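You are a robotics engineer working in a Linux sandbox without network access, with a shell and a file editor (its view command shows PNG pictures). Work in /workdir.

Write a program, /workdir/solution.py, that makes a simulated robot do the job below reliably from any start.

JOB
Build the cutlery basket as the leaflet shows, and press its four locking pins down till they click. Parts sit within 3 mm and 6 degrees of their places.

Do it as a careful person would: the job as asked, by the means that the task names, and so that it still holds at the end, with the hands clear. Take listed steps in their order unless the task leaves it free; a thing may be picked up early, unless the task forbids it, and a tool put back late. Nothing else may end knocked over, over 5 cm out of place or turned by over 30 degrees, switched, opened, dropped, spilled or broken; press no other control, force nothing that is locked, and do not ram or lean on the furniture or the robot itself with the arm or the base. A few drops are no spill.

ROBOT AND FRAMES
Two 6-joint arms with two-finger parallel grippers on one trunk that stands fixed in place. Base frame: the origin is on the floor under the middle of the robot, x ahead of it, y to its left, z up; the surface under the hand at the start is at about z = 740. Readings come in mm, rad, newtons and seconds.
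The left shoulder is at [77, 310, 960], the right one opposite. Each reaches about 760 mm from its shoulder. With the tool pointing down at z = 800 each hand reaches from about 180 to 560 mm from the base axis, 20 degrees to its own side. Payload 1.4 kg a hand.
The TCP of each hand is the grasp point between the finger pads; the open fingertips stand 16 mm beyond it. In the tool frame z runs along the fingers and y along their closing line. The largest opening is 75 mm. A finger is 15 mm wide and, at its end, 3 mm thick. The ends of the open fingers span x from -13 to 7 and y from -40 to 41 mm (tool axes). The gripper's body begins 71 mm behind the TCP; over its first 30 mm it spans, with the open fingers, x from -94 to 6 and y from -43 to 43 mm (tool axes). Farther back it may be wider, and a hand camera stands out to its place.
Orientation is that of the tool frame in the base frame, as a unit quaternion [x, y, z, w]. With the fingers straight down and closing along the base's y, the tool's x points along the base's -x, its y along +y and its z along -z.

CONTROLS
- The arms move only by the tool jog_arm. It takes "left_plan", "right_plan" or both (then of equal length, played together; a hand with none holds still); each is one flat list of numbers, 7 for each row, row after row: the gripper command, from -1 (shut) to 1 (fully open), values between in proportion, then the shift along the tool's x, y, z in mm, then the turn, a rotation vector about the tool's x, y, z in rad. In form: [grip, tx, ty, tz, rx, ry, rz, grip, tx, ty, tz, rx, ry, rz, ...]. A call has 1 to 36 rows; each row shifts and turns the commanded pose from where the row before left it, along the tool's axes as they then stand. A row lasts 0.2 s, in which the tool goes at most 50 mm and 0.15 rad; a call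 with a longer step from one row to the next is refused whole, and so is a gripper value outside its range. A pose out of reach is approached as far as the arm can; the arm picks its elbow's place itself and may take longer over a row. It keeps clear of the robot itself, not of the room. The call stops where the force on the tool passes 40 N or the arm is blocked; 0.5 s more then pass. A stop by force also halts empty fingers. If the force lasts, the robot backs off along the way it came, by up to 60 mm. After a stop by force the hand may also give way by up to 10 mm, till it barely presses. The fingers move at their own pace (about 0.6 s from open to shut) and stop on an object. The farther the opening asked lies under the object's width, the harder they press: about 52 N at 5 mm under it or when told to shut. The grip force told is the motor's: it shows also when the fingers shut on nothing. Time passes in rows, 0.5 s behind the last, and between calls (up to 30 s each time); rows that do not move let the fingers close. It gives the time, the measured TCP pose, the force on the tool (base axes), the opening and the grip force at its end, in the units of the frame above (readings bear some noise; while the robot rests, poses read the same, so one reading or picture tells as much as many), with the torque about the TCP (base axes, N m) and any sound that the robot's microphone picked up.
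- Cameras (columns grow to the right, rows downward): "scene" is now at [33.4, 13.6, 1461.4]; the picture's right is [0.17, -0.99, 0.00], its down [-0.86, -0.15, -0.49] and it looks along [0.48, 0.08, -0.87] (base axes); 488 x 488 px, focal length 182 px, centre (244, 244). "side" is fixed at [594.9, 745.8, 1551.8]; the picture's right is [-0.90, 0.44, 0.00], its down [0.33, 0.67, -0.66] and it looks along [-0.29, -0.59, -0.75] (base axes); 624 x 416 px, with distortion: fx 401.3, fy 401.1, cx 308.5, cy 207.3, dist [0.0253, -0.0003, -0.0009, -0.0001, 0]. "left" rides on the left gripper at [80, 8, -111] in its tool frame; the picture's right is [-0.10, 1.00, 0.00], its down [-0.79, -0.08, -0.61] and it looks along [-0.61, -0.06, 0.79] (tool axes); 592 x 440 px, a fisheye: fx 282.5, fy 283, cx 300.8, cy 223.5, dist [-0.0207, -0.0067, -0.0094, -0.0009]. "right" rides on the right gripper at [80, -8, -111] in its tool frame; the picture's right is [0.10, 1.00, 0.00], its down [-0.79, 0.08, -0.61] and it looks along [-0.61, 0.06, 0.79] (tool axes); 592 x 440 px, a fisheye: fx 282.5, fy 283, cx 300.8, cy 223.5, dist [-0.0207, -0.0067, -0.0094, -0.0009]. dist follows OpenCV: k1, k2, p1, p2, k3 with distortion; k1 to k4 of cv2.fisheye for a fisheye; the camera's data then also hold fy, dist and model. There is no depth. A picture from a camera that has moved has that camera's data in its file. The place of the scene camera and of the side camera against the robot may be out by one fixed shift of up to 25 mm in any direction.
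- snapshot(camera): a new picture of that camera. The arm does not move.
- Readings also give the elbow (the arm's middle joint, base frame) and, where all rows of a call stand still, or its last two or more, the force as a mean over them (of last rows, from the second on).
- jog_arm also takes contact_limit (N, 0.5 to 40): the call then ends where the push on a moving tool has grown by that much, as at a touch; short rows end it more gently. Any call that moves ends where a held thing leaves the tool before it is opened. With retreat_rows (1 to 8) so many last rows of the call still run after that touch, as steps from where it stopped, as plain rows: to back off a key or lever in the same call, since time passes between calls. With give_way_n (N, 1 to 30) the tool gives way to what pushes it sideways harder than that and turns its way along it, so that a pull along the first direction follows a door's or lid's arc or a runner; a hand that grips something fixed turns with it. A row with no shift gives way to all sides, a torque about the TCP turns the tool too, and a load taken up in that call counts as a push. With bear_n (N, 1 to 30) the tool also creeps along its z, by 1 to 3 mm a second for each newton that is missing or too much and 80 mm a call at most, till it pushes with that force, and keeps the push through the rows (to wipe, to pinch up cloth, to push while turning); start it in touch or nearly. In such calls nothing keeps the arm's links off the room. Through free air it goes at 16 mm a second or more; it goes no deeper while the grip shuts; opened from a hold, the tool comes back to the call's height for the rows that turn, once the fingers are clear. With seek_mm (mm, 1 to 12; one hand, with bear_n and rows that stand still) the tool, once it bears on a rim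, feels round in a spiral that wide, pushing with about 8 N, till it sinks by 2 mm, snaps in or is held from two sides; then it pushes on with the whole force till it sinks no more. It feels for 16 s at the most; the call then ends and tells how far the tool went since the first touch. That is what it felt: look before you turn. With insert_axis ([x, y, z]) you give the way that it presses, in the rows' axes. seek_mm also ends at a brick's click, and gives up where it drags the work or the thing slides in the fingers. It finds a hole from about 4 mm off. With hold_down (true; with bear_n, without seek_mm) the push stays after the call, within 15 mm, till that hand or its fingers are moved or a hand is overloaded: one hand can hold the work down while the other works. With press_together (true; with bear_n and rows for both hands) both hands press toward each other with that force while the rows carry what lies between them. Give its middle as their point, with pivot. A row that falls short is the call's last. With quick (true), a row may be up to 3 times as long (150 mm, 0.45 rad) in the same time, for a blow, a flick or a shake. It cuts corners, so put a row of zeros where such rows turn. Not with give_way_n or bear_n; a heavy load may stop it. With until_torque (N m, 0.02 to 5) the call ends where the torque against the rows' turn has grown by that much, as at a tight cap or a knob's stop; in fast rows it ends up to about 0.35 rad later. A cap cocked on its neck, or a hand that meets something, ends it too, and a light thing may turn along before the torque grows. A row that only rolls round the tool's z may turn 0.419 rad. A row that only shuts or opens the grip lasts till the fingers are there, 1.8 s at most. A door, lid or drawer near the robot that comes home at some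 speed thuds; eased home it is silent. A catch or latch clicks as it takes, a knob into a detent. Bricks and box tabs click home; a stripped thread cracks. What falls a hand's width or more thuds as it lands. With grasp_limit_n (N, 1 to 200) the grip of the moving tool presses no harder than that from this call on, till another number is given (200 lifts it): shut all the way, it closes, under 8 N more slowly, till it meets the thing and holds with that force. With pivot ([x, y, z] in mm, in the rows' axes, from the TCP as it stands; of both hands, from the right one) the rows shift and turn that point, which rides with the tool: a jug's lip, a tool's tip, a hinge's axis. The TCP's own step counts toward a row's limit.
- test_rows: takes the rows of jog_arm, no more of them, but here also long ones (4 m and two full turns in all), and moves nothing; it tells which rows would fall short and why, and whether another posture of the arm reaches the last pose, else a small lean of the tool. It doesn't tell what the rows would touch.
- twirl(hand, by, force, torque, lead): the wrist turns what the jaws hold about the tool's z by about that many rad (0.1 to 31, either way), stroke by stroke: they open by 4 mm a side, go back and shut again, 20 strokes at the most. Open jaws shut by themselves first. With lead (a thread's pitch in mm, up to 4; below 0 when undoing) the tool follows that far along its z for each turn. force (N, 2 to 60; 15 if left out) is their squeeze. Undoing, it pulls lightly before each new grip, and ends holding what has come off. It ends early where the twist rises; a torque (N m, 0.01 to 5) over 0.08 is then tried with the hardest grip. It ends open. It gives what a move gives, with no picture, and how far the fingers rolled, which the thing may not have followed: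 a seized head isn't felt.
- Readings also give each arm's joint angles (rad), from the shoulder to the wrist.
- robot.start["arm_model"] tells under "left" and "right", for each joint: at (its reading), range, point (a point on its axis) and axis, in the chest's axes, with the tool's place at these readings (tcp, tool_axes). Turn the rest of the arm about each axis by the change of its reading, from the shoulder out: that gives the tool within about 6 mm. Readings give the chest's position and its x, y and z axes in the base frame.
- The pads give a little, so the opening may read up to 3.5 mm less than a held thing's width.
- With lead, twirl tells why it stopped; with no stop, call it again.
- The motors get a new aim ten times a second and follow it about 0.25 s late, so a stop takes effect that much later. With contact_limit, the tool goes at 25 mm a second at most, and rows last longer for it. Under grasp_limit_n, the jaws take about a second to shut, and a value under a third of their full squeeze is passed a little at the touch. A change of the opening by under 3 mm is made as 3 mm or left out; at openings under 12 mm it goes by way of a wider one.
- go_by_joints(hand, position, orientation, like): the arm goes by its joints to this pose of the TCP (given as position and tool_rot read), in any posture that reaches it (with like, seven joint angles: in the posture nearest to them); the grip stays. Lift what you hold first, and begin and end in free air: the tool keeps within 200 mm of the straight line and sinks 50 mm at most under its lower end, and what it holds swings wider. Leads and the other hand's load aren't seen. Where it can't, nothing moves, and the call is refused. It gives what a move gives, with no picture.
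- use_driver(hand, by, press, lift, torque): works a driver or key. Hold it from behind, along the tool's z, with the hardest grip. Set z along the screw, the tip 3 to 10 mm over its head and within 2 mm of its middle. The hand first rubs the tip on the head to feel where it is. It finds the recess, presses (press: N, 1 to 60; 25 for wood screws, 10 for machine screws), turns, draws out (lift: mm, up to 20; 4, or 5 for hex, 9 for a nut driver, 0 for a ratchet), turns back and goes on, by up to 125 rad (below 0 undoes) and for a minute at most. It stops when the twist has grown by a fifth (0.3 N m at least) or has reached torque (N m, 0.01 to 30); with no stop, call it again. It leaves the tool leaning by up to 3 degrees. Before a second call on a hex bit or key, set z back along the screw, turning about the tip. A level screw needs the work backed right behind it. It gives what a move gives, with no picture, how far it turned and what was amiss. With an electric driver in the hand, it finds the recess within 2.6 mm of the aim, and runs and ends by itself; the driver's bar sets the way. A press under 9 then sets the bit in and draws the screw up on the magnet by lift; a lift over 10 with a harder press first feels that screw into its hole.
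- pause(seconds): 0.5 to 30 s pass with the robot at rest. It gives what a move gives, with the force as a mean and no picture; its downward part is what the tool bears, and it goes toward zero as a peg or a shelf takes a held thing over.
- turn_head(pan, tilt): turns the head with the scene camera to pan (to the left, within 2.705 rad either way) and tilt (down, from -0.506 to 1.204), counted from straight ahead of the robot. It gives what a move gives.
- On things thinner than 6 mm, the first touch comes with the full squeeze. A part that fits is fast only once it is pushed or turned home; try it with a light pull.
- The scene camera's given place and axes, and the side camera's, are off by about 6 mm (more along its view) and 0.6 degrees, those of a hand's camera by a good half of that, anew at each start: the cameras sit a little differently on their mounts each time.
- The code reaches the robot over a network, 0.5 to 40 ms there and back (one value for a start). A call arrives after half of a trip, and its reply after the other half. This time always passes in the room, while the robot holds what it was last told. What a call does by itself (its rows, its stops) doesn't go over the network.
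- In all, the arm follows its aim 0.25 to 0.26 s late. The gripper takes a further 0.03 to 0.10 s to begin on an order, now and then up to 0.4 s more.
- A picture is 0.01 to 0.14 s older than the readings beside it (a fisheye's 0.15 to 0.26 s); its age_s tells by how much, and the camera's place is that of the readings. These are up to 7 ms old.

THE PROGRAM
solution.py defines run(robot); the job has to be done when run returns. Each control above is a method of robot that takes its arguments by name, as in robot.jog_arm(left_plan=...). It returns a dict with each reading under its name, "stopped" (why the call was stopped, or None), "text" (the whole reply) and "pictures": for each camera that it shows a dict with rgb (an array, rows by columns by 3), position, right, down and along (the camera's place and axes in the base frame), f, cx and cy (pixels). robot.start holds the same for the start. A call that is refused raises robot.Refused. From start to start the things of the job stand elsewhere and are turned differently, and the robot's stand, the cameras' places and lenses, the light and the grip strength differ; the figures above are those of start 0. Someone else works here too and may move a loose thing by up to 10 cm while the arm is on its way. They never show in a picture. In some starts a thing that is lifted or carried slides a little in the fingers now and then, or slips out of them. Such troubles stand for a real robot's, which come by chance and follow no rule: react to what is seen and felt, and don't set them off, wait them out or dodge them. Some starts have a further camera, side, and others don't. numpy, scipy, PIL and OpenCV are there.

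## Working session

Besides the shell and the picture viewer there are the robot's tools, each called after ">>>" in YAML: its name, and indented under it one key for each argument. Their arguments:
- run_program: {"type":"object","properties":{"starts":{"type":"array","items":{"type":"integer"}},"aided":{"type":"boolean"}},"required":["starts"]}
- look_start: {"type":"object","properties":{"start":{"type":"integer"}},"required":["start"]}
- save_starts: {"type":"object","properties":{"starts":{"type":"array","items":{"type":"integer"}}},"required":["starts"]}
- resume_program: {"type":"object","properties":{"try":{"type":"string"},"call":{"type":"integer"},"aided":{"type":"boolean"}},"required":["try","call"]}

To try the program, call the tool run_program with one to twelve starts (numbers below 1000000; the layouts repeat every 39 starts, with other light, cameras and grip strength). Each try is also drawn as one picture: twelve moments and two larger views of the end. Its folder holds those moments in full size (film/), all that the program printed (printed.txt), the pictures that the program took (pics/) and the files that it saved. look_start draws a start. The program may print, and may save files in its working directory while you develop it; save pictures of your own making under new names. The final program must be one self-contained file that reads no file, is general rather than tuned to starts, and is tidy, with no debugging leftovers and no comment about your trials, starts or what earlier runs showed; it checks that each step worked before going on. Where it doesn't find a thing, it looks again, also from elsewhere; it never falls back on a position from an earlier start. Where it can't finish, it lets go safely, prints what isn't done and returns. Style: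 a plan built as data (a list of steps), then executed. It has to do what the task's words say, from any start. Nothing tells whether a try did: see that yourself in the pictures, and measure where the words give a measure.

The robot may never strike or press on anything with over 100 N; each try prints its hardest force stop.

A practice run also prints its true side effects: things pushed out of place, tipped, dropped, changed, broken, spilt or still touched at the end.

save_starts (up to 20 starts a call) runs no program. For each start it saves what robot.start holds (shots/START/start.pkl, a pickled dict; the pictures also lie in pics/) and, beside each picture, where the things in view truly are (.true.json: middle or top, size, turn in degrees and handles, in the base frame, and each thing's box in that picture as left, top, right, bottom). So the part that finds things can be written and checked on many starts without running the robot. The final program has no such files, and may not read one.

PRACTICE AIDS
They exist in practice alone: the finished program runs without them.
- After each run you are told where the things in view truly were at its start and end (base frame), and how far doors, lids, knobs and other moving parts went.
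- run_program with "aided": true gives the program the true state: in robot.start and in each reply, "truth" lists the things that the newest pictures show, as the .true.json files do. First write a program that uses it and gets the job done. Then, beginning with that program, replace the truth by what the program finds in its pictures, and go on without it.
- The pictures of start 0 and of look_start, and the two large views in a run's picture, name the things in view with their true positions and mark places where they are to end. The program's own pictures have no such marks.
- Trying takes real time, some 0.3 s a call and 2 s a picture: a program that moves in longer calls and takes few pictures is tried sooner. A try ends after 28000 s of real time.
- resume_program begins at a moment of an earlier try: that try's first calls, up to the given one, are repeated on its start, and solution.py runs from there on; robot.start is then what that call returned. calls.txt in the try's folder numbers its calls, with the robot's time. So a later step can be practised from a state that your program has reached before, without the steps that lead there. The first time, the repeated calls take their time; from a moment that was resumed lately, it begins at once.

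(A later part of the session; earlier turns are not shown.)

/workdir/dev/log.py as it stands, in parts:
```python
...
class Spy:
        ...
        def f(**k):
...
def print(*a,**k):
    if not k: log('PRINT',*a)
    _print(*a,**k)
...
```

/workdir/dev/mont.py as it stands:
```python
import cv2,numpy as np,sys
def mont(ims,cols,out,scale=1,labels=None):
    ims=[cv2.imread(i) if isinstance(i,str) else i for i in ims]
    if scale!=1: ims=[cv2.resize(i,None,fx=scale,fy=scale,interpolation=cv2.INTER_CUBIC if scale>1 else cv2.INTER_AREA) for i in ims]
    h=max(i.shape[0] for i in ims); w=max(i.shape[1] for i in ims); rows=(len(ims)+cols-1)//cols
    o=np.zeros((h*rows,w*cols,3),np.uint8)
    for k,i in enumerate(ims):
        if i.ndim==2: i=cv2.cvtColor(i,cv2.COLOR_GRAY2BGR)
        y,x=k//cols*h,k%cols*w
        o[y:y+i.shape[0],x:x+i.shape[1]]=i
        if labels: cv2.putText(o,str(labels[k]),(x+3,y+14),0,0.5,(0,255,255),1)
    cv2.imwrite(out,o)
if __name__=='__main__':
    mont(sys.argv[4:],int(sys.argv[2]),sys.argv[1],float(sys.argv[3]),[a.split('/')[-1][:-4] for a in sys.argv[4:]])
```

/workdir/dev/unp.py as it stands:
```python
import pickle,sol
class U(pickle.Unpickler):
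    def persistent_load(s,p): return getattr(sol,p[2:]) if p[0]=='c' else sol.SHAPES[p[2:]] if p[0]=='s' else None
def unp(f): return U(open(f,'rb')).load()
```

```bash
cd /workdir/runs/024_start68; python3 ../../dev/mont.py /tmp/m.png 2 1.3 v395.jpg v396.jpg v400.jpg v401.jpg; awk -F'[][|]' '$2>=1653 && $2<=1720' log.txt | grep -v "   run " | cut -c1-235 | head -40; grep -E "TAKE pin|FIT pin|TAKE rail|FIT rail" log.txt | cut -c1-200; cat ../../dev/log.py | head -120
```

```text
[1653|949]   push 3 [238.7 123.6 869.2] F [0.9 1.6 5.4]
[1653|950]   v400/404 r ba:149/0.61 pi*:64/0.51(1.6) rel [ 2.  -2.3 81.2] sd [0.3 0.9 0.5] in [27.4  0.4 88.7] t-e [ 0.5 -0.3 -0.4] tilt 1
[1653|951]   v401/405 l ba:234/0.54 pi*:70/0.52 rel [ 1.9 -2.8 81.6] sd [0.2 0.5 0.3] in [27.8  0.4 88.2] t-e [ 0.6  0.1 -0.8] tilt 1
[1656|953]   v402/406 l ba:234/0.53 pi*:73/0.48 rel [ 2.2 -0.7 99.1] sd [0.4 2.  0.7] in [25.3  0.1 89. ] t-e [ 0.7 -0.8 -0.3] tilt 2
[1658|955]   v403/407 r ba:152/0.64 pi*:64/0.61 rel [ 3.  -0.5 92.8] sd [0.4 1.4 0.4] in [25.7  0.3 89.2] t-e [ 0.4 -1.3 -1. ] tilt 3
[1658|956]   v404/408 l ba:234/0.54 pi*:70/0.52 rel [ 2.8 -0.6 92.7] sd [0.3 1.1 0.2] in [25.9  0.3 89.2] t-e [ 0.7 -1.2 -0.8] tilt 3
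[1661|958]   v405/409 r ba:152/0.62 pi*:64/0.52 rel [ 1.8  1.1 87. ] sd [0.3 1.1 0.3] in [25.6  0.4 89.3] t-e [ 0.4 -1.1 -0.2] tilt 2
[1661|959]   v406/410 l ba:234/0.53 pi*:70/0.54 rel [ 1.9  1.6 87. ] sd [0.2 0.5 0.2] in [25.1  0.4 89.4] t-e [ 0.3 -1.4 -0.2] tilt 2
[1664|961]   v407/411 r ba:151/0.64 pi*:64/0.58 rel [ 2.8 -1.3 87.8] sd [0.2 0.5 0.2] in [25.1  0.4 89.5] t-e [ 0.6 -1.1 -0.9] tilt 3
[1664|962]   v408/412 l ba:235/0.53 pi*:70/0.49 rel [ 2.7 -1.4 87.9] sd [0.2 0.5 0.2] in [25.2  0.4 89.4] t-e [ 0.7 -0.9 -1. ] tilt 3
[1667|964]   v409/413 r ba:152/0.64 pi*:64/0.57 rel [ 2.1  0.6 89.3] sd [0.2 0.5 0.2] in [25.3  0.4 89.4] t-e [ 0.2 -0.7 -0.5] tilt 2
[1667|965]   v410/414 l ba:235/0.52 pi*:70/0.44 rel [ 2.1  0.5 89.3] sd [0.2 0.4 0.2] in [25.3  0.4 89.4] t-e [ 0.2 -0.7 -0.5] tilt 2
[1670|967]   v411/415 r ba:151/0.63 pi*:64/0.53 rel [ 2.9 -0.8 84.7] sd [0.2 0.4 0.2] in [25.3  0.4 89.4] t-e [ 0.4 -1.5 -0.8] tilt 2
[1670|968]   v412/416 l ba:234/0.53 pi*:70/0.46 rel [ 2.9 -0.7 84.7] sd [0.2 0.3 0.2] in [25.1  0.4 89.5] t-e [ 0.4 -1.5 -0.8] tilt 2
[1675|970]   push 3 [238.3 123.3 868.9] F [0.2 1.6 5.1]
[1675|971]   v413/417 r ba:151/0.62(1.1) pi*:65/0.52 rel [ 2.5 -0.7 81. ] sd [0.3 0.9 0.4] in [25.4  0.5 89.6] t-e [-0.  -2.  -0.1] tilt 2
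[1675|972]   v414/418 l ba:232/0.52 pi*:70/0.57(1.1) rel [ 2.2 -1.7 81.3] sd [0.2 0.5 0.3] in [26.2  0.4 89. ] t-e [ 0.2 -1.4 -0.5] tilt 2
[1677|974]   v415/419 l ba:233/0.53 pi*:71/0.50(2.5) rel [ 1.  -2.3 98.5] sd [0.6 2.1 0.8] in [24.5  0.2 89.3] t-e [ 1.3 -1.5 -0.6] tilt 2
[1680|976]   v416/420 r ba:152/0.60(1.7) pi*:65/0.66 rel [-0.4  0.4 92.4] sd [0.4 1.5 0.4] in [25.2  0.4 89.6] t-e [ 0.7 -2.  -1.5] tilt 3
[1680|977]   v417/421 l ba:233/0.52 pi*:70/0.51 rel [-0.6  0.3 92.2] sd [0.3 1.2 0.2] in [25.4  0.5 89.6] t-e [ 0.9 -2.  -1.3] tilt 3
[1682|979]   v418/422 r ba:153/0.61(1.1) pi*:65/0.61 rel [-0.1  0.7 88.5] sd [0.3 1.1 0.3] in [25.4  0.6 89.7] t-e [ 0.3 -2.  -0.7] tilt 2
[1682|980]   v419/423 l ba:233/0.51 pi*:70/0.52 rel [-0.3  0.2 88.7] sd [0.2 0.6 0.2] in [25.8  0.5 89.4] t-e [ 0.4 -1.6 -0.8] tilt 2
[1687|982]   push 3 [236.2 124.4 868.8] F [1.1 1.4 4.4]
[1687|983]   v420/424 r ba:148/0.61 pi*:65/0.52 rel [ 0.7  0.1 80.9] sd [0.3 1.  0.4] in [25.6  0.5 89.6] t-e [ 0.7 -1.6 -0. ] tilt 1
[1687|984]   v421/425 l ba:234/0.53 pi*:70/0.50 rel [ 1.2  2.  81.5] sd [0.2 0.4 0.2] in [23.5  0.5 89.9] t-e [ 0.6 -2.3 -0.6] tilt 1
[1690|986]   v422/426 l ba:234/0.52 pi*:71/0.47(1.1) rel [ 0.5  1.2 97.9] sd [0.5 2.3 0.7] in [23.1  0.4 89.8] t-e [ 1.2 -3.  -1. ] tilt 2
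[1692|988]   v423/427 r ba:157/0.61(1.0) pi*:65/0.66(2.2) rel [-0.7 -2.7 94.4] sd [0.5 1.6 0.4] in [24.6  0.3 89.8] t-e [-0.  -1.1 -0.5] tilt 3
[1692|989]   v424/428 l ba:234/0.53 pi*:70/0.60(1.2) rel [-1.  -3.6 94.4] sd [0.3 1.3 0.3] in [25.5  0.3 89.4] t-e [ 0.2 -0.6 -0.5] tilt 3
[1697|991]   push 3 [237.3 123.2 869. ] F [0.5 0.1 3.8]
[1697|992]   v425/429 r ba:149/0.62 pi*:65/0.50 rel [ 1.4 -1.  81.1] sd [0.4 1.5 0.5] in [25.3  0.4 89.8] t-e [ 0.1 -2.2 -0.2] tilt 1
[1697|993]   v426/430 l ba:233/0.53 pi*:70/0.54(2.4) rel [ 1.  -3.  81.5] sd [0.3 0.6 0.3] in [27.   0.3 88.7] t-e [ 0.5 -1.  -0.6] tilt 1
[1700|995]   v427/431 l ba:232/0.53 pi*:71/0.47(2.0) rel [-0.2 -3.9 97.8] sd [0.6 2.3 0.7] in [25.7  0.1 88.8] t-e [ 1.6 -0.8 -0.9] tilt 2
[1702|997]   v428/432 r ba:152/0.64 pi*:65/0.55 rel [ 3.   0.7 92.1] sd [0.4 1.6 0.4] in [25.6  0.3 89.2] t-e [ 0.5 -0.8 -1.2] tilt 2
[1702|998]   v429/433 l ba:233/0.51 pi*:70/0.45 rel [ 3.   1.2 91.9] sd [0.3 1.  0.2] in [25.2  0.3 89.5] t-e [ 0.5 -1.2 -1. ] tilt 2
[1705|1000]   v430/434 r ba:149/0.63 pi*:65/0.57 rel [ 1.5  1.7 88.4] sd [0.3 0.9 0.3] in [25.2  0.4 89.5] t-e [ 0.8 -1.8 -0.5] tilt 2
[1705|1001]   v431/435 l ba:232/0.51 pi*:70/0.55(1.3) rel [ 1.3  0.5 88.4] sd [0.2 0.5 0.2] in [26.3  0.3 89.1] t-e [ 1.  -1.2 -0.6] tilt 2
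[1708|1003]   v432/436 r ba:149/0.64 pi*:65/0.54 rel [ 3.1  3.5 87.6] sd [0.2 0.5 0.2] in [26.4  0.3 89.1] t-e [ 0.4 -0.7 -0.8] tilt 2
[1708|1004]   v433/437 l ba:232/0.51 pi*:70/0.48 rel [ 3.1  3.3 87.6] sd [0.2 0.4 0.2] in [26.5  0.2 89. ] t-e [ 0.4 -0.6 -0.8] tilt 2
[1711|1006]   v434/438 r ba:148/0.65 pi*:65/0.53 rel [ 3.2  1.5 88.9] sd [0.2 0.4 0.2] in [26.5  0.2 89. ] t-e [ 0.4 -0.4 -1. ] tilt 1
[1711|1007]   v435/439 l ba:232/0.51 pi*:70/0.55 rel [ 3.1  1.4 88.9] sd [0.2 0.4 0.2] in [26.6  0.2 89. ] t-e [ 0.5 -0.3 -1. ] tilt 1
[1132|555] TAKE rail right cost 3.2 at [ 323.4 -292.4  743.9] tool z [-0.0, 0.0, -1.0] phi 0 grip [ -3.  -97.2  18. ] 32 q [-0.3  0.6  2.1  0.5  1.6 -0.2]
[1148|562] FIT rail seat [363.8  35.2 857.3] basket
[1208|614] TAKE pin right cost 4.0 at [ 398.9 -319.6  749.1] tool z [0.72, 0.2, -0.67] phi -50 grip [-6.5  0.  91.6] 40 q [-0.2  0.1  2.6 -0.3  1.3 -0.2]
[1230|624] FIT pin seat [490.6 125.8 798.1] basket
[1274|662] TAKE pin right cost 2.5 at [ 348.7 -319.7  748.9] tool z [0.43, 0.28, -0.86] phi -30 grip [-5.6  0.  93.7] 40 q [-0.2  0.   2.4  0.3  1.2 -0.6]
[1297|672] FIT pin seat [488.4 -57.3 798.2] basket
[1337|704] TAKE pin right cost 2.2 at [ 298.8 -319.6  749. ] tool z [0.24, -0.21, -0.95] phi -20 grip [-4.9  0.  94.6] 40 q [-0.1 -0.1  2.5  0.5  1.8  0.8]
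[1362|714] FIT pin seat [238.8 126.6 798.5] basket
[1510|850] FIT pin seat [237.8 124.6 798.2] basket
[1621|922] FIT pin seat [237.4 125.3 798.1] basket
[1732|1026] TAKE pin right cost 1.8 at [ 248.3 -319.5  749. ] tool z [0.15, 0.08, -0.98] phi -10 grip [-4.   0.  95.4] 40 q [-0.1 -0.1  2.5  0.6  1.5 -0.3]
[1752|1034] FIT pin seat [236.6 -57.1 798.3] basket


# ---- dev logging
import pickle,time,traceback,sys
np.set_printoptions(precision=1,suppress=True,linewidth=220)
_F=open('log.txt','w',buffering=1); _S={'t':0,'n':0,'call':0}
def log(*a): print(f"[{_S['t']:.0f}|{_S['call']}]",*a,file=_F)
def _draw(view,w,gamma=.7):
    im=(255*(np.clip(view.rgb[...,::-1],0,255)/255)**gamma).astype('u1').copy()
    for t in w.things:
        if t.fit is None or not t.fit.points or t.lost: continue
        px=view.outline(t.shape,t.pose,w.solids([t,view.hand]),view.free)[0]
        col=(0,255,0) if t.fit.used else (255,0,255)
        for p in px: im[int(p[1]+.5),int(p[0]+.5)]=col
    return im
def _wrap(cls,name,after=None,before=None):
    f=getattr(cls,name)
    def g(s,*a,**k):
        if before: before(s,*a,**k)
        r=f(s,*a,**k)
        if after: after(s,r,*a,**k)
        return r
    setattr(cls,name,g)
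class Spy:
    def __init__(s,r): s.r=r; s.start=r.start; s.Refused=r.Refused
    def __getattr__(s,n):
        def f(**k):
            _S['call']+=1
            r=getattr(s.r,n)(**k); _S['t']=r.get('t',_S['t']); _S['truth']=r.get('truth',_S.get('truth'))
            if n!='snapshot':
                for l in r['text'].split('\n'):
                    if l.strip() and not l.startswith(('t:','left_','right_','chest','head pan','left joints allow','right joints allow')) and (l not in _S.setdefault('seen',set()) or 'heard' in l or 'stopped' in l):
                        _S['seen'].add(l); log('  TEXT',l[:200])
            else:
                _S['pics']=_S.get('pics',0)+1
                for t in r.get('truth') or []:
                    o=_S.setdefault('tr',{}).setdefault(t['name'],[]); c=np.array(t['centre'])
                    if ('tray' in t['name'] or 'basket' in t['name']) and o and norm(o[-1]-c)>2.5: log('  TRUEMOVE',t['name'],o[-1],c)
                    if not o or norm(o[-1]-c)>2.5: o.append(c)
            return r
        return f
def _tag(t): return t.kind.split()[0][:2]+('T' if 'tray' in t.kind else '')
def _look(s,v,arm,*a):
    _S['n']+=1; cv2.imwrite(f"v{_S['n']:03d}.jpg",_draw(v,s.world),[1,88])
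    log(f"  v{_S['n']}{'' if _S['pics']==_S['n'] else '/'+str(_S['pics'])} {arm.side[0]}",' '.join(f"{_tag(t)}{'*' if t.hand else ''}:{t.fit.points}/{t.fit.support:.2f}{'' if t.fit.used else '!'}"+(f"({norm(t.fit.step[:3]):.1f})" if t.fit.used and norm(t.fit.step[:3])>1 else '') for t in s.world.things if t.fit and (t is _S.get('thing') or t.fit.points>20 and (t.kind=='basket' or not t.fit.used or norm(t.fit.step[:3])>1.5))),_S.get('focus',str)())
_wrap(Worker,'look',_look)
def _run(A,r,goal,points,beyond=0):
    m=A.miss(raised(goal,-beyond),points); log('  run',beyond,m[0],m[-1] if len(m)>1 else '')
_wrap(Arm,'run_in',_run)
_wrap(Arm,'push',lambda A,r,f,p,**k: log('  push',f,apply(A.tool(),p),'F',np.array(A.reply[A.side+'_contact_force'])))
_wrap(Arm,'grip',lambda A,r,g: log('  grip',g,round(A.opening,1)))
def _true(s,t):
    tr=_S.get('truth') or []; ref=s.basket if norm(t.place-s.basket.place)<230 and t is not s.basket else s.rail_tray
    b=[x for x in tr if x['name'].endswith(ref.kind)]; c=[x for x in tr if x['name'].endswith(t.kind)]
    if not b or not c: return ''
    mid={'post':0,'pin':49,'rail':7,'basket':35}.get(t.kind,38); est=apply(t.pose,mid*Z)-apply(ref.pose,(35 if ref is s.basket else 22)*Z)
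    c=min(c,key=lambda x:norm(np.array(x['centre'])-b[0]['centre']-est))
    return f"t-e {np.array(c['centre'])-b[0]['centre']-est} tilt {c['tilt']}"
def _take(s,e):
    T=e.thing.pose@e.turn@e.grip; log('TAKE',e.thing.kind,e.arm.side,f'cost {e.cost:.1f} at',e.thing.place,'tool z',T[:3,2].round(2).tolist(),'phi',round(np.degrees(np.arctan2(-e.grip[0,2],-e.grip[2,2]))),'grip',e.grip[:3,3],e.gap,'q',e.arm.joints_for(T)[0])
    _S['thing']=e.thing; _S['focus']=lambda:_true(s,e.thing)
_wrap(Worker,'take',None,_take)
def _focus(s,t,seat):
    def focus():
        p=seat.misfit(t)
        return f"rel {p[0]}{p[-1] if len(p)>1 else ''} sd {s.world.doubt(t,seat.base,HANDLING[t.kind].points)} {('in '+str(t.own_pose[:3,3])) if t.hand else ''} {_true(s,t)}" if abs(p[:,:2]).max()<30 else ''
    _S['thing']=t; _S['focus']=focus
def _fit(s,arm,t,seat,gap):
    log('FIT',t.kind,'seat',seat.pose[:3,3],seat.base and seat.base.kind); _focus(s,t,seat)
_wrap(Worker,'fit_in',None,_fit)
def _press(s,t,seat,end,f):
    log('PRESS',t.kind,t.place,round(seat.misfit(t)[end,2],1)); _focus(s,t,seat)
_wrap(Worker,'press_stance',lambda s,r,*a: log('  stance',r[0].side,r[1][:3,2].round(2).tolist()))
_wrap(Worker,'press',None,_press)
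_wrap(Job,'find_again',lambda s,r,t: log('FOUND',t.kind,t.place),lambda s,t: log('SEEK',t.kind,t.place))
_wrap(Job,'search',lambda s,r,k,*a: log('POSTS',[(p.place.round().tolist(),round(np.degrees(np.arccos(abs(p.pose[2,2]))))) for p in s.world.of(k)]))
def _logged(name,show):
    f=globals()[name]
    def g(*a,**k):
        r=f(*a,**k); show(r,*a); return r
    globals()[name]=g
for _k,_n in (('post','find_posts'),('pin','find_pins')):
    _logged(_n,lambda r,*a: log('  loose',[(round(float(x),2),p[:3,3].round().tolist()) for x,p in r[:5]])); FINDERS[_k]=globals()[_n]
_logged('find_flat',lambda r,*a: log('  flat',[(round(float(x),2),p[:3,3].round().tolist(),p[2,:3].round(2).tolist()) for x,p in r[:3]]))
for _k in FACES: FINDERS[_k]=find_flat
_wrap(Worker,'pass_on',lambda s,r,*a: log('  passed'),lambda s,arm,t,seat,gap: log('PASS',t.kind,arm.side,seat.pose[:3,3]))
_logged('sweep',lambda r,w,v,t,seat,reach: log('  sweep',t.kind,reach,r,t.place,round(w.backing(v,[t]),2)))
_wrap(World,'reconsider',lambda w,r,v,t,*a: log('  RECON',t.kind,t.place-_S['was']) if norm(t.place-_S['was'])>2 else 0,lambda w,v,t,*a: _S.update(was=t.place.copy()))
_logged('discover',lambda r,w,v,t: log('  discover',t.kind,r,t.place))
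_try=try_shape
def try_shape(views,shape,guess,sig,others):
    r=_try(views,shape,guess,sig,others)
    if sys._getframe(1).f_code.co_name=='count_posts': log('  rack',round(r[0],2),r[1][:3,3]-guess[:3,3])
    return r
_print=print
def print(*a,**k):
    if not k: log('PRINT',*a)
    _print(*a,**k)
_run_plan=run
def run(robot):
    t0=time.time()
    try: _run_plan(Spy(robot))
    except Exception as e:
        log(traceback.format_exc()); print(repr(e))
    print(_S['t'],_S['n'],round(time.time()-t0))
class _Pk(pickle.Pickler):
    def persistent_id(s,o):
        if isinstance(o,type) and globals().get(o.__name__) is o: return 'c:'+o.__name__
        if type(o) in (Spy,View): return 'n:'
        if type(o) is dict and 'pictures' in o: return 'n:'
        if type(o) is Shape:
            for k,v in SHAPES.items():
                if o is v: return 's:'+k
def _dump(s):
    try:
        _S['dumps']=_S.get('dumps',0)+1; _Pk(open(f"job{_S['call']}.pkl",'wb')).dump(s)
    except Exception as e: log('nodump',repr(e))
_wrap(Job,'recover',None,_dump)
```

View /tmp/m.png

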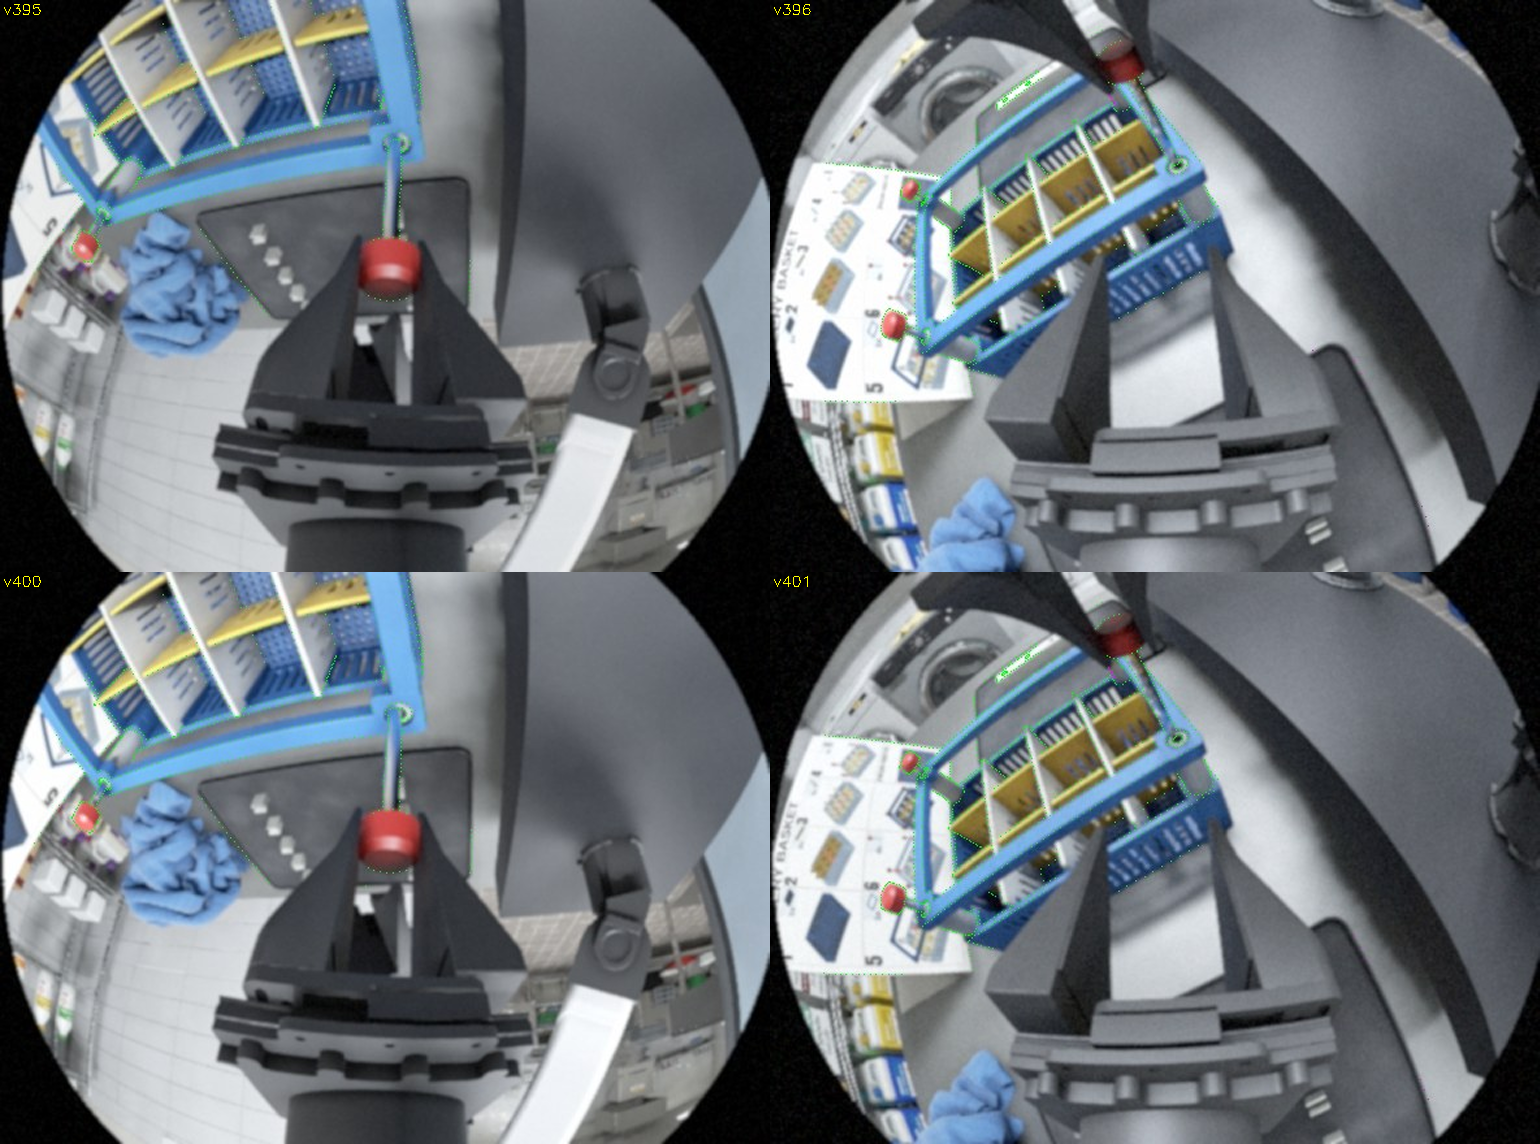

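```bash
cd /workdir/runs/024_start68; ls pics | sed -n '790,800p'; python3 - <<'E'
import cv2,numpy as np,glob
def raw(n): return cv2.imread(glob.glob(f'pics/*')[0])
a=cv2.imread('v396.jpg')[0:170,220:370]; b=cv2.imread('v395.jpg')[80:250,230:380]; c=cv2.imread('v397.jpg')[0:170,220:370]
import os
fs=sorted(f for f in os.listdir('pics') if f.endswith('.png')); print(len(fs),fs[:6],fs[-3:])
cv2.imwrite('/tmp/m.png',cv2.resize(np.hstack([a,c,b]),None,fx=3.5,fy=3.5,interpolation=cv2.INTER_CUBIC))
E
cat ../../dev/rp2.py; sed -n 88,205p ../../src/c_view.py
```

```text
803_right.png
804_left.json
804_left.png
807_right.json
807_right.png
808_left.json
808_left.png
810_left.json
810_left.png
812_right.json
812_right.png
491 ['000_left.png', '000_right.png', '000_scene.png', '000_side.png', '007_right.png', '009_right.png'] ['995_left.png', '997_left.png', '999_right.png']
"""Views that followed a pickled job."""
from ds import *
from unp import unp
def after(d,call,count,drop=True,opening=32):
    J=unp(f'/workdir/runs/{d}/job{call}.pkl'); w=J.world; V=[]; w.daring=0
    thing=J.errand.thing
    if drop and thing.hand: w.hand_over(thing,None,np.zeros(6)); thing.lost=True
    fs=sorted((int(f.split('/')[-1].split('_')[0]),f) for f in glob.glob(f'/workdir/runs/{d}/pics/*.png') if 'left' in f or 'right' in f)
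    names={int(l.split()[0]):l.split()[-1] for l in open(f'/workdir/runs/{d}/calls.txt') if l.strip() and l.split()[0].isdigit()}
    for n,(_,f) in zip([n for n in names if names[n]=='snapshot'],[x for x in fs if x[0]]):
        if n>call and len(V)<count:
            p=json.load(open(f[:-3]+'json')); p['rgb']=cv2.imread(f)[...,::-1]; arm=J.left if 'left' in f else J.right; arm.opening=opening
            class R:
                def snapshot(s,camera): return {'pictures':{camera:p}}
            J.robot=R(); V.append(J.look(arm)); V[-1].n=n
    return J,thing,V
def show(view,shape,pose,others=None,scale=1,col=(0,0,255)):
    im=cv2.resize((255*(np.clip(view.rgb[...,::-1],0,255)/255)**.8).astype('u1'),None,fx=scale,fy=scale,interpolation=cv2.INTER_CUBIC)
    if pose is not None:
        for p in view.outline(shape,pose,others or Solids([]),view.free)[0]:
            x,y=int((p[0]+.5)*scale),int((p[1]+.5)*scale); im[y-1:y+1,x-1:x+1]=col
    return im
def pictures(d):
    fs=sorted((int(f.split('/')[-1].split('_')[0]),f) for f in glob.glob(f'/workdir/runs/{d}/pics/*.png') if 'left' in f or 'right' in f)
    out=[None]
    for n,f in fs:
        if n: out.append(f)
    return out
def picture(f):
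    p=json.load(open(f[:-3]+'json')); p['rgb']=cv2.imread(f)[...,::-1]; return p
class View:
    """A picture from a hand's fisheye camera."""
    STEP = 0.5

    def __init__(self, picture):
        self.rgb = cv2.GaussianBlur(np.asarray(picture["rgb"], np.float32), (0, 0), 0.6)
        self.focal = np.array([picture["f"], picture["fy"]])
        self.centre = np.array([picture["cx"], picture["cy"]])
        self.dist = picture["dist"]
        axes = rot(rotvec(np.transpose([picture["right"], picture["down"], picture["along"]])))
        self.pose = self.told_pose = frame(axes, picture["position"])
        self.hand, self.opening = None, 0.0
        rows, columns = np.indices(self.rgb.shape[:2])
        self.lens = (np.hypot(columns - self.centre[0], rows - self.centre[1]) < 277).astype(np.float32)
        self.lens[:2] = self.lens[-2:] = self.lens[:, :2] = self.lens[:, -2:] = 0
        self.free = self.lens

    def project(self, points):
        """Pixels of points that are given in the camera's frame."""
        radius = np.hypot(points[..., 0], points[..., 1]) + 1e-9
        angle = np.minimum(np.arctan2(radius, points[..., 2]), 1.25)
        bent = angle * np.polyval([*self.dist[::-1], 1], angle * angle)
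        return self.centre + self.focal * points[..., :2] * (bent / radius)[..., None]

    def pixels(self, points):
        return self.project(apply(inverse(self.pose), points))

    @staticmethod
    def sample(image, pixels):
        flat = pixels.reshape(-1, 2).astype(np.float32)
        padded = np.vstack([flat, np.zeros((-len(flat) % 256 or 256, 2), np.float32)]).reshape(-1, 256, 2)
        values = cv2.remap(image, padded, None, cv2.INTER_LINEAR)
        return values.reshape((-1,) + image.shape[2:])[:len(flat)].reshape(pixels.shape[:-1] + image.shape[2:])

    def outline(self, shape, pose, others, mask):
        """A shape's edge points in sight: pixel, normal, pixels per step of the pose, and their rows."""
        eye = self.pose[:3, 3]
        local = inverse(pose) @ self.pose
        rows = shape.outline(local[:3, 3])
        place, tangent, out = rows[:, :3], rows[:, 3:6], rows[:, 6:9]
        sight = unit(local[:3, 3] - place)
        across = np.cross(sight, tangent)
        steep = norm(across) > 0.2
        across = unit(across) * np.sign(dot(across, out))[:, None]
        pixel, ahead, aside = (self.project(apply(inverse(local), p)) for p in (place, place + tangent / 4, place + across / 4))
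        normal = unit((ahead - pixel)[:, ::-1] * [1, -1])
        gain = 4 * dot(aside - pixel, normal)
        normal *= np.sign(gain)[:, None]
        keep = steep & (self.sample(mask, pixel) > 0.99)
        probe = apply(pose, place + 0.4 * across + 1.5 * sight)
        keep[keep] = ~Solids([(shape, pose)]).hide(eye, probe[keep], -0.1)
        keep[keep] = ~others.hide(eye, probe[keep], 0.6)
        slopes = abs(gain)[:, None] * np.hstack([across, np.cross(place, across)])
        return pixel[keep], normal[keep], slopes[keep], rows[keep]

    def edges_near(self, pixel, normal, colours, reach, mask):
        """For each offset along the normals, the nearest edge of the right look and its strength."""
        offsets = np.arange(-reach - 2, reach + 2.1, self.STEP)
        places = pixel[:, None] + offsets[:, None] * normal[:, None]
        rgb = self.sample(self.rgb, places)
        contrast = np.zeros((len(pixel), len(offsets) - 6))
        slope = np.zeros_like(contrast)
        for colour in np.unique(colours):
            mine = colours == colour
            line = rgb[mine]
            inside, outside = line[:, :-6], line[:, 6:]
            if colour in (GREY, STEEL):
                slope[mine] = norm(line[:, 2:-4] - line[:, 4:-2])
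                plain = np.clip((0.42 - np.ptp(inside, axis=-1) / (inside.max(-1) + 20)) / 0.12, 0, 1)
                contrast[mine] = 2.4 * slope[mine] * plain / (np.maximum(inside, outside).mean(-1) + 25)
            else:
                amount = tint(line, colour)
                slope[mine] = amount[:, 2:-4] - amount[:, 4:-2]
                level = np.maximum(abs(amount[:, :-6]), abs(amount[:, 6:]))
                coloured = np.clip(amount[:, :-6] / (inside.max(-1) + 15) / 0.15 - 1, 0, 1) if colour < WHITE else 1
                contrast[mine] = 2 * slope[mine] * coloured / (level + 25)
        left, middle, right = slope[:, :-2], slope[:, 1:-1], slope[:, 2:]
        strength = np.clip((contrast[:, 1:-1] - 0.07) / 0.2, 0, 1)
        peak = (middle >= left) & (middle > right) & (strength > 0) & (self.sample(mask, places[:, 4:-4]) > 0.99)
        place = offsets[4:-4] + self.STEP * (right - left) / (2 * np.maximum(2 * middle - left - right, 1e-6))
        index = np.arange(peak.shape[1])
        before = np.maximum.accumulate(np.where(peak, index, -999), axis=1)
        after = np.minimum.accumulate(np.where(peak, index, 999)[:, ::-1], axis=1)[:, ::-1]
        nearest = np.clip(np.where(index - before < after - index, before, after), 0, index[-1])
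        return np.take_along_axis(place * peak, nearest, 1), np.take_along_axis(strength * peak, nearest, 1)

    def fit(self, shape, pose, cov, others, mask=None):
        """Fits a shape's edges, starting from a pose that is known as well as cov tells."""
        mask = self.free if mask is None else mask
        root, found, dice = root_of(cov), np.zeros(6), np.random.default_rng(0)
        for spread in (1.0, 0.25, 0.0):
            pixel, normal, slopes, rows = self.outline(shape, nudged(pose, root @ found), others, mask)
            if len(pixel) < 6:
                return Fit(np.zeros(6), np.zeros((6, 6)), np.zeros(6))
            gains = slopes @ root
            doubt = spread * np.percentile(norm(gains), 80)
            reach = int(np.clip(3 * doubt + 3, 3, 50))
            places, strengths = self.edges_near(pixel, normal, rows[:, 9], reach, mask)
            tries = found + 1.3 * spread * dice.normal(size=(int(np.clip(10 * doubt, 1, 70)), 6))
            tries[0] = found
            products = (gains[:, :, None] * gains[:, None]).reshape(-1, 36)
            points = np.arange(len(pixel))
            worth = min(1.0, 60 / len(pixel))
            for blur in np.geomspace(max(1.2, 0.7 * doubt), 0.7, 9 if spread else 4):
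                shifts = (tries - found) @ gains.T
                index = np.clip(np.rint((shifts + reach) / self.STEP).astype(int), 0, places.shape[1] - 1)
                edge = places[points, index]
                near = strengths[points, index] * np.exp(-0.5 * ((edge - shifts) / (1.3 * blur)) ** 2)
                weights = near * worth / blur ** 2
                pulls = (weights * (edge + gains @ found)) @ gains
                tries = np.linalg.solve((weights @ products).reshape(-1, 6, 6) + np.eye(6), pulls[..., None])[..., 0]
            best = np.argmax(worth * near.sum(1) - 0.4 * dot(tries, tries))
            guess, found = root @ found, tries[best]
        weights = weights[best]
        return Fit(root @ found, slopes.T @ (weights[:, None] * slopes), (weights * (edge[best] + slopes @ guess)) @ slopes,
                   len(pixel), near[best].mean())
```

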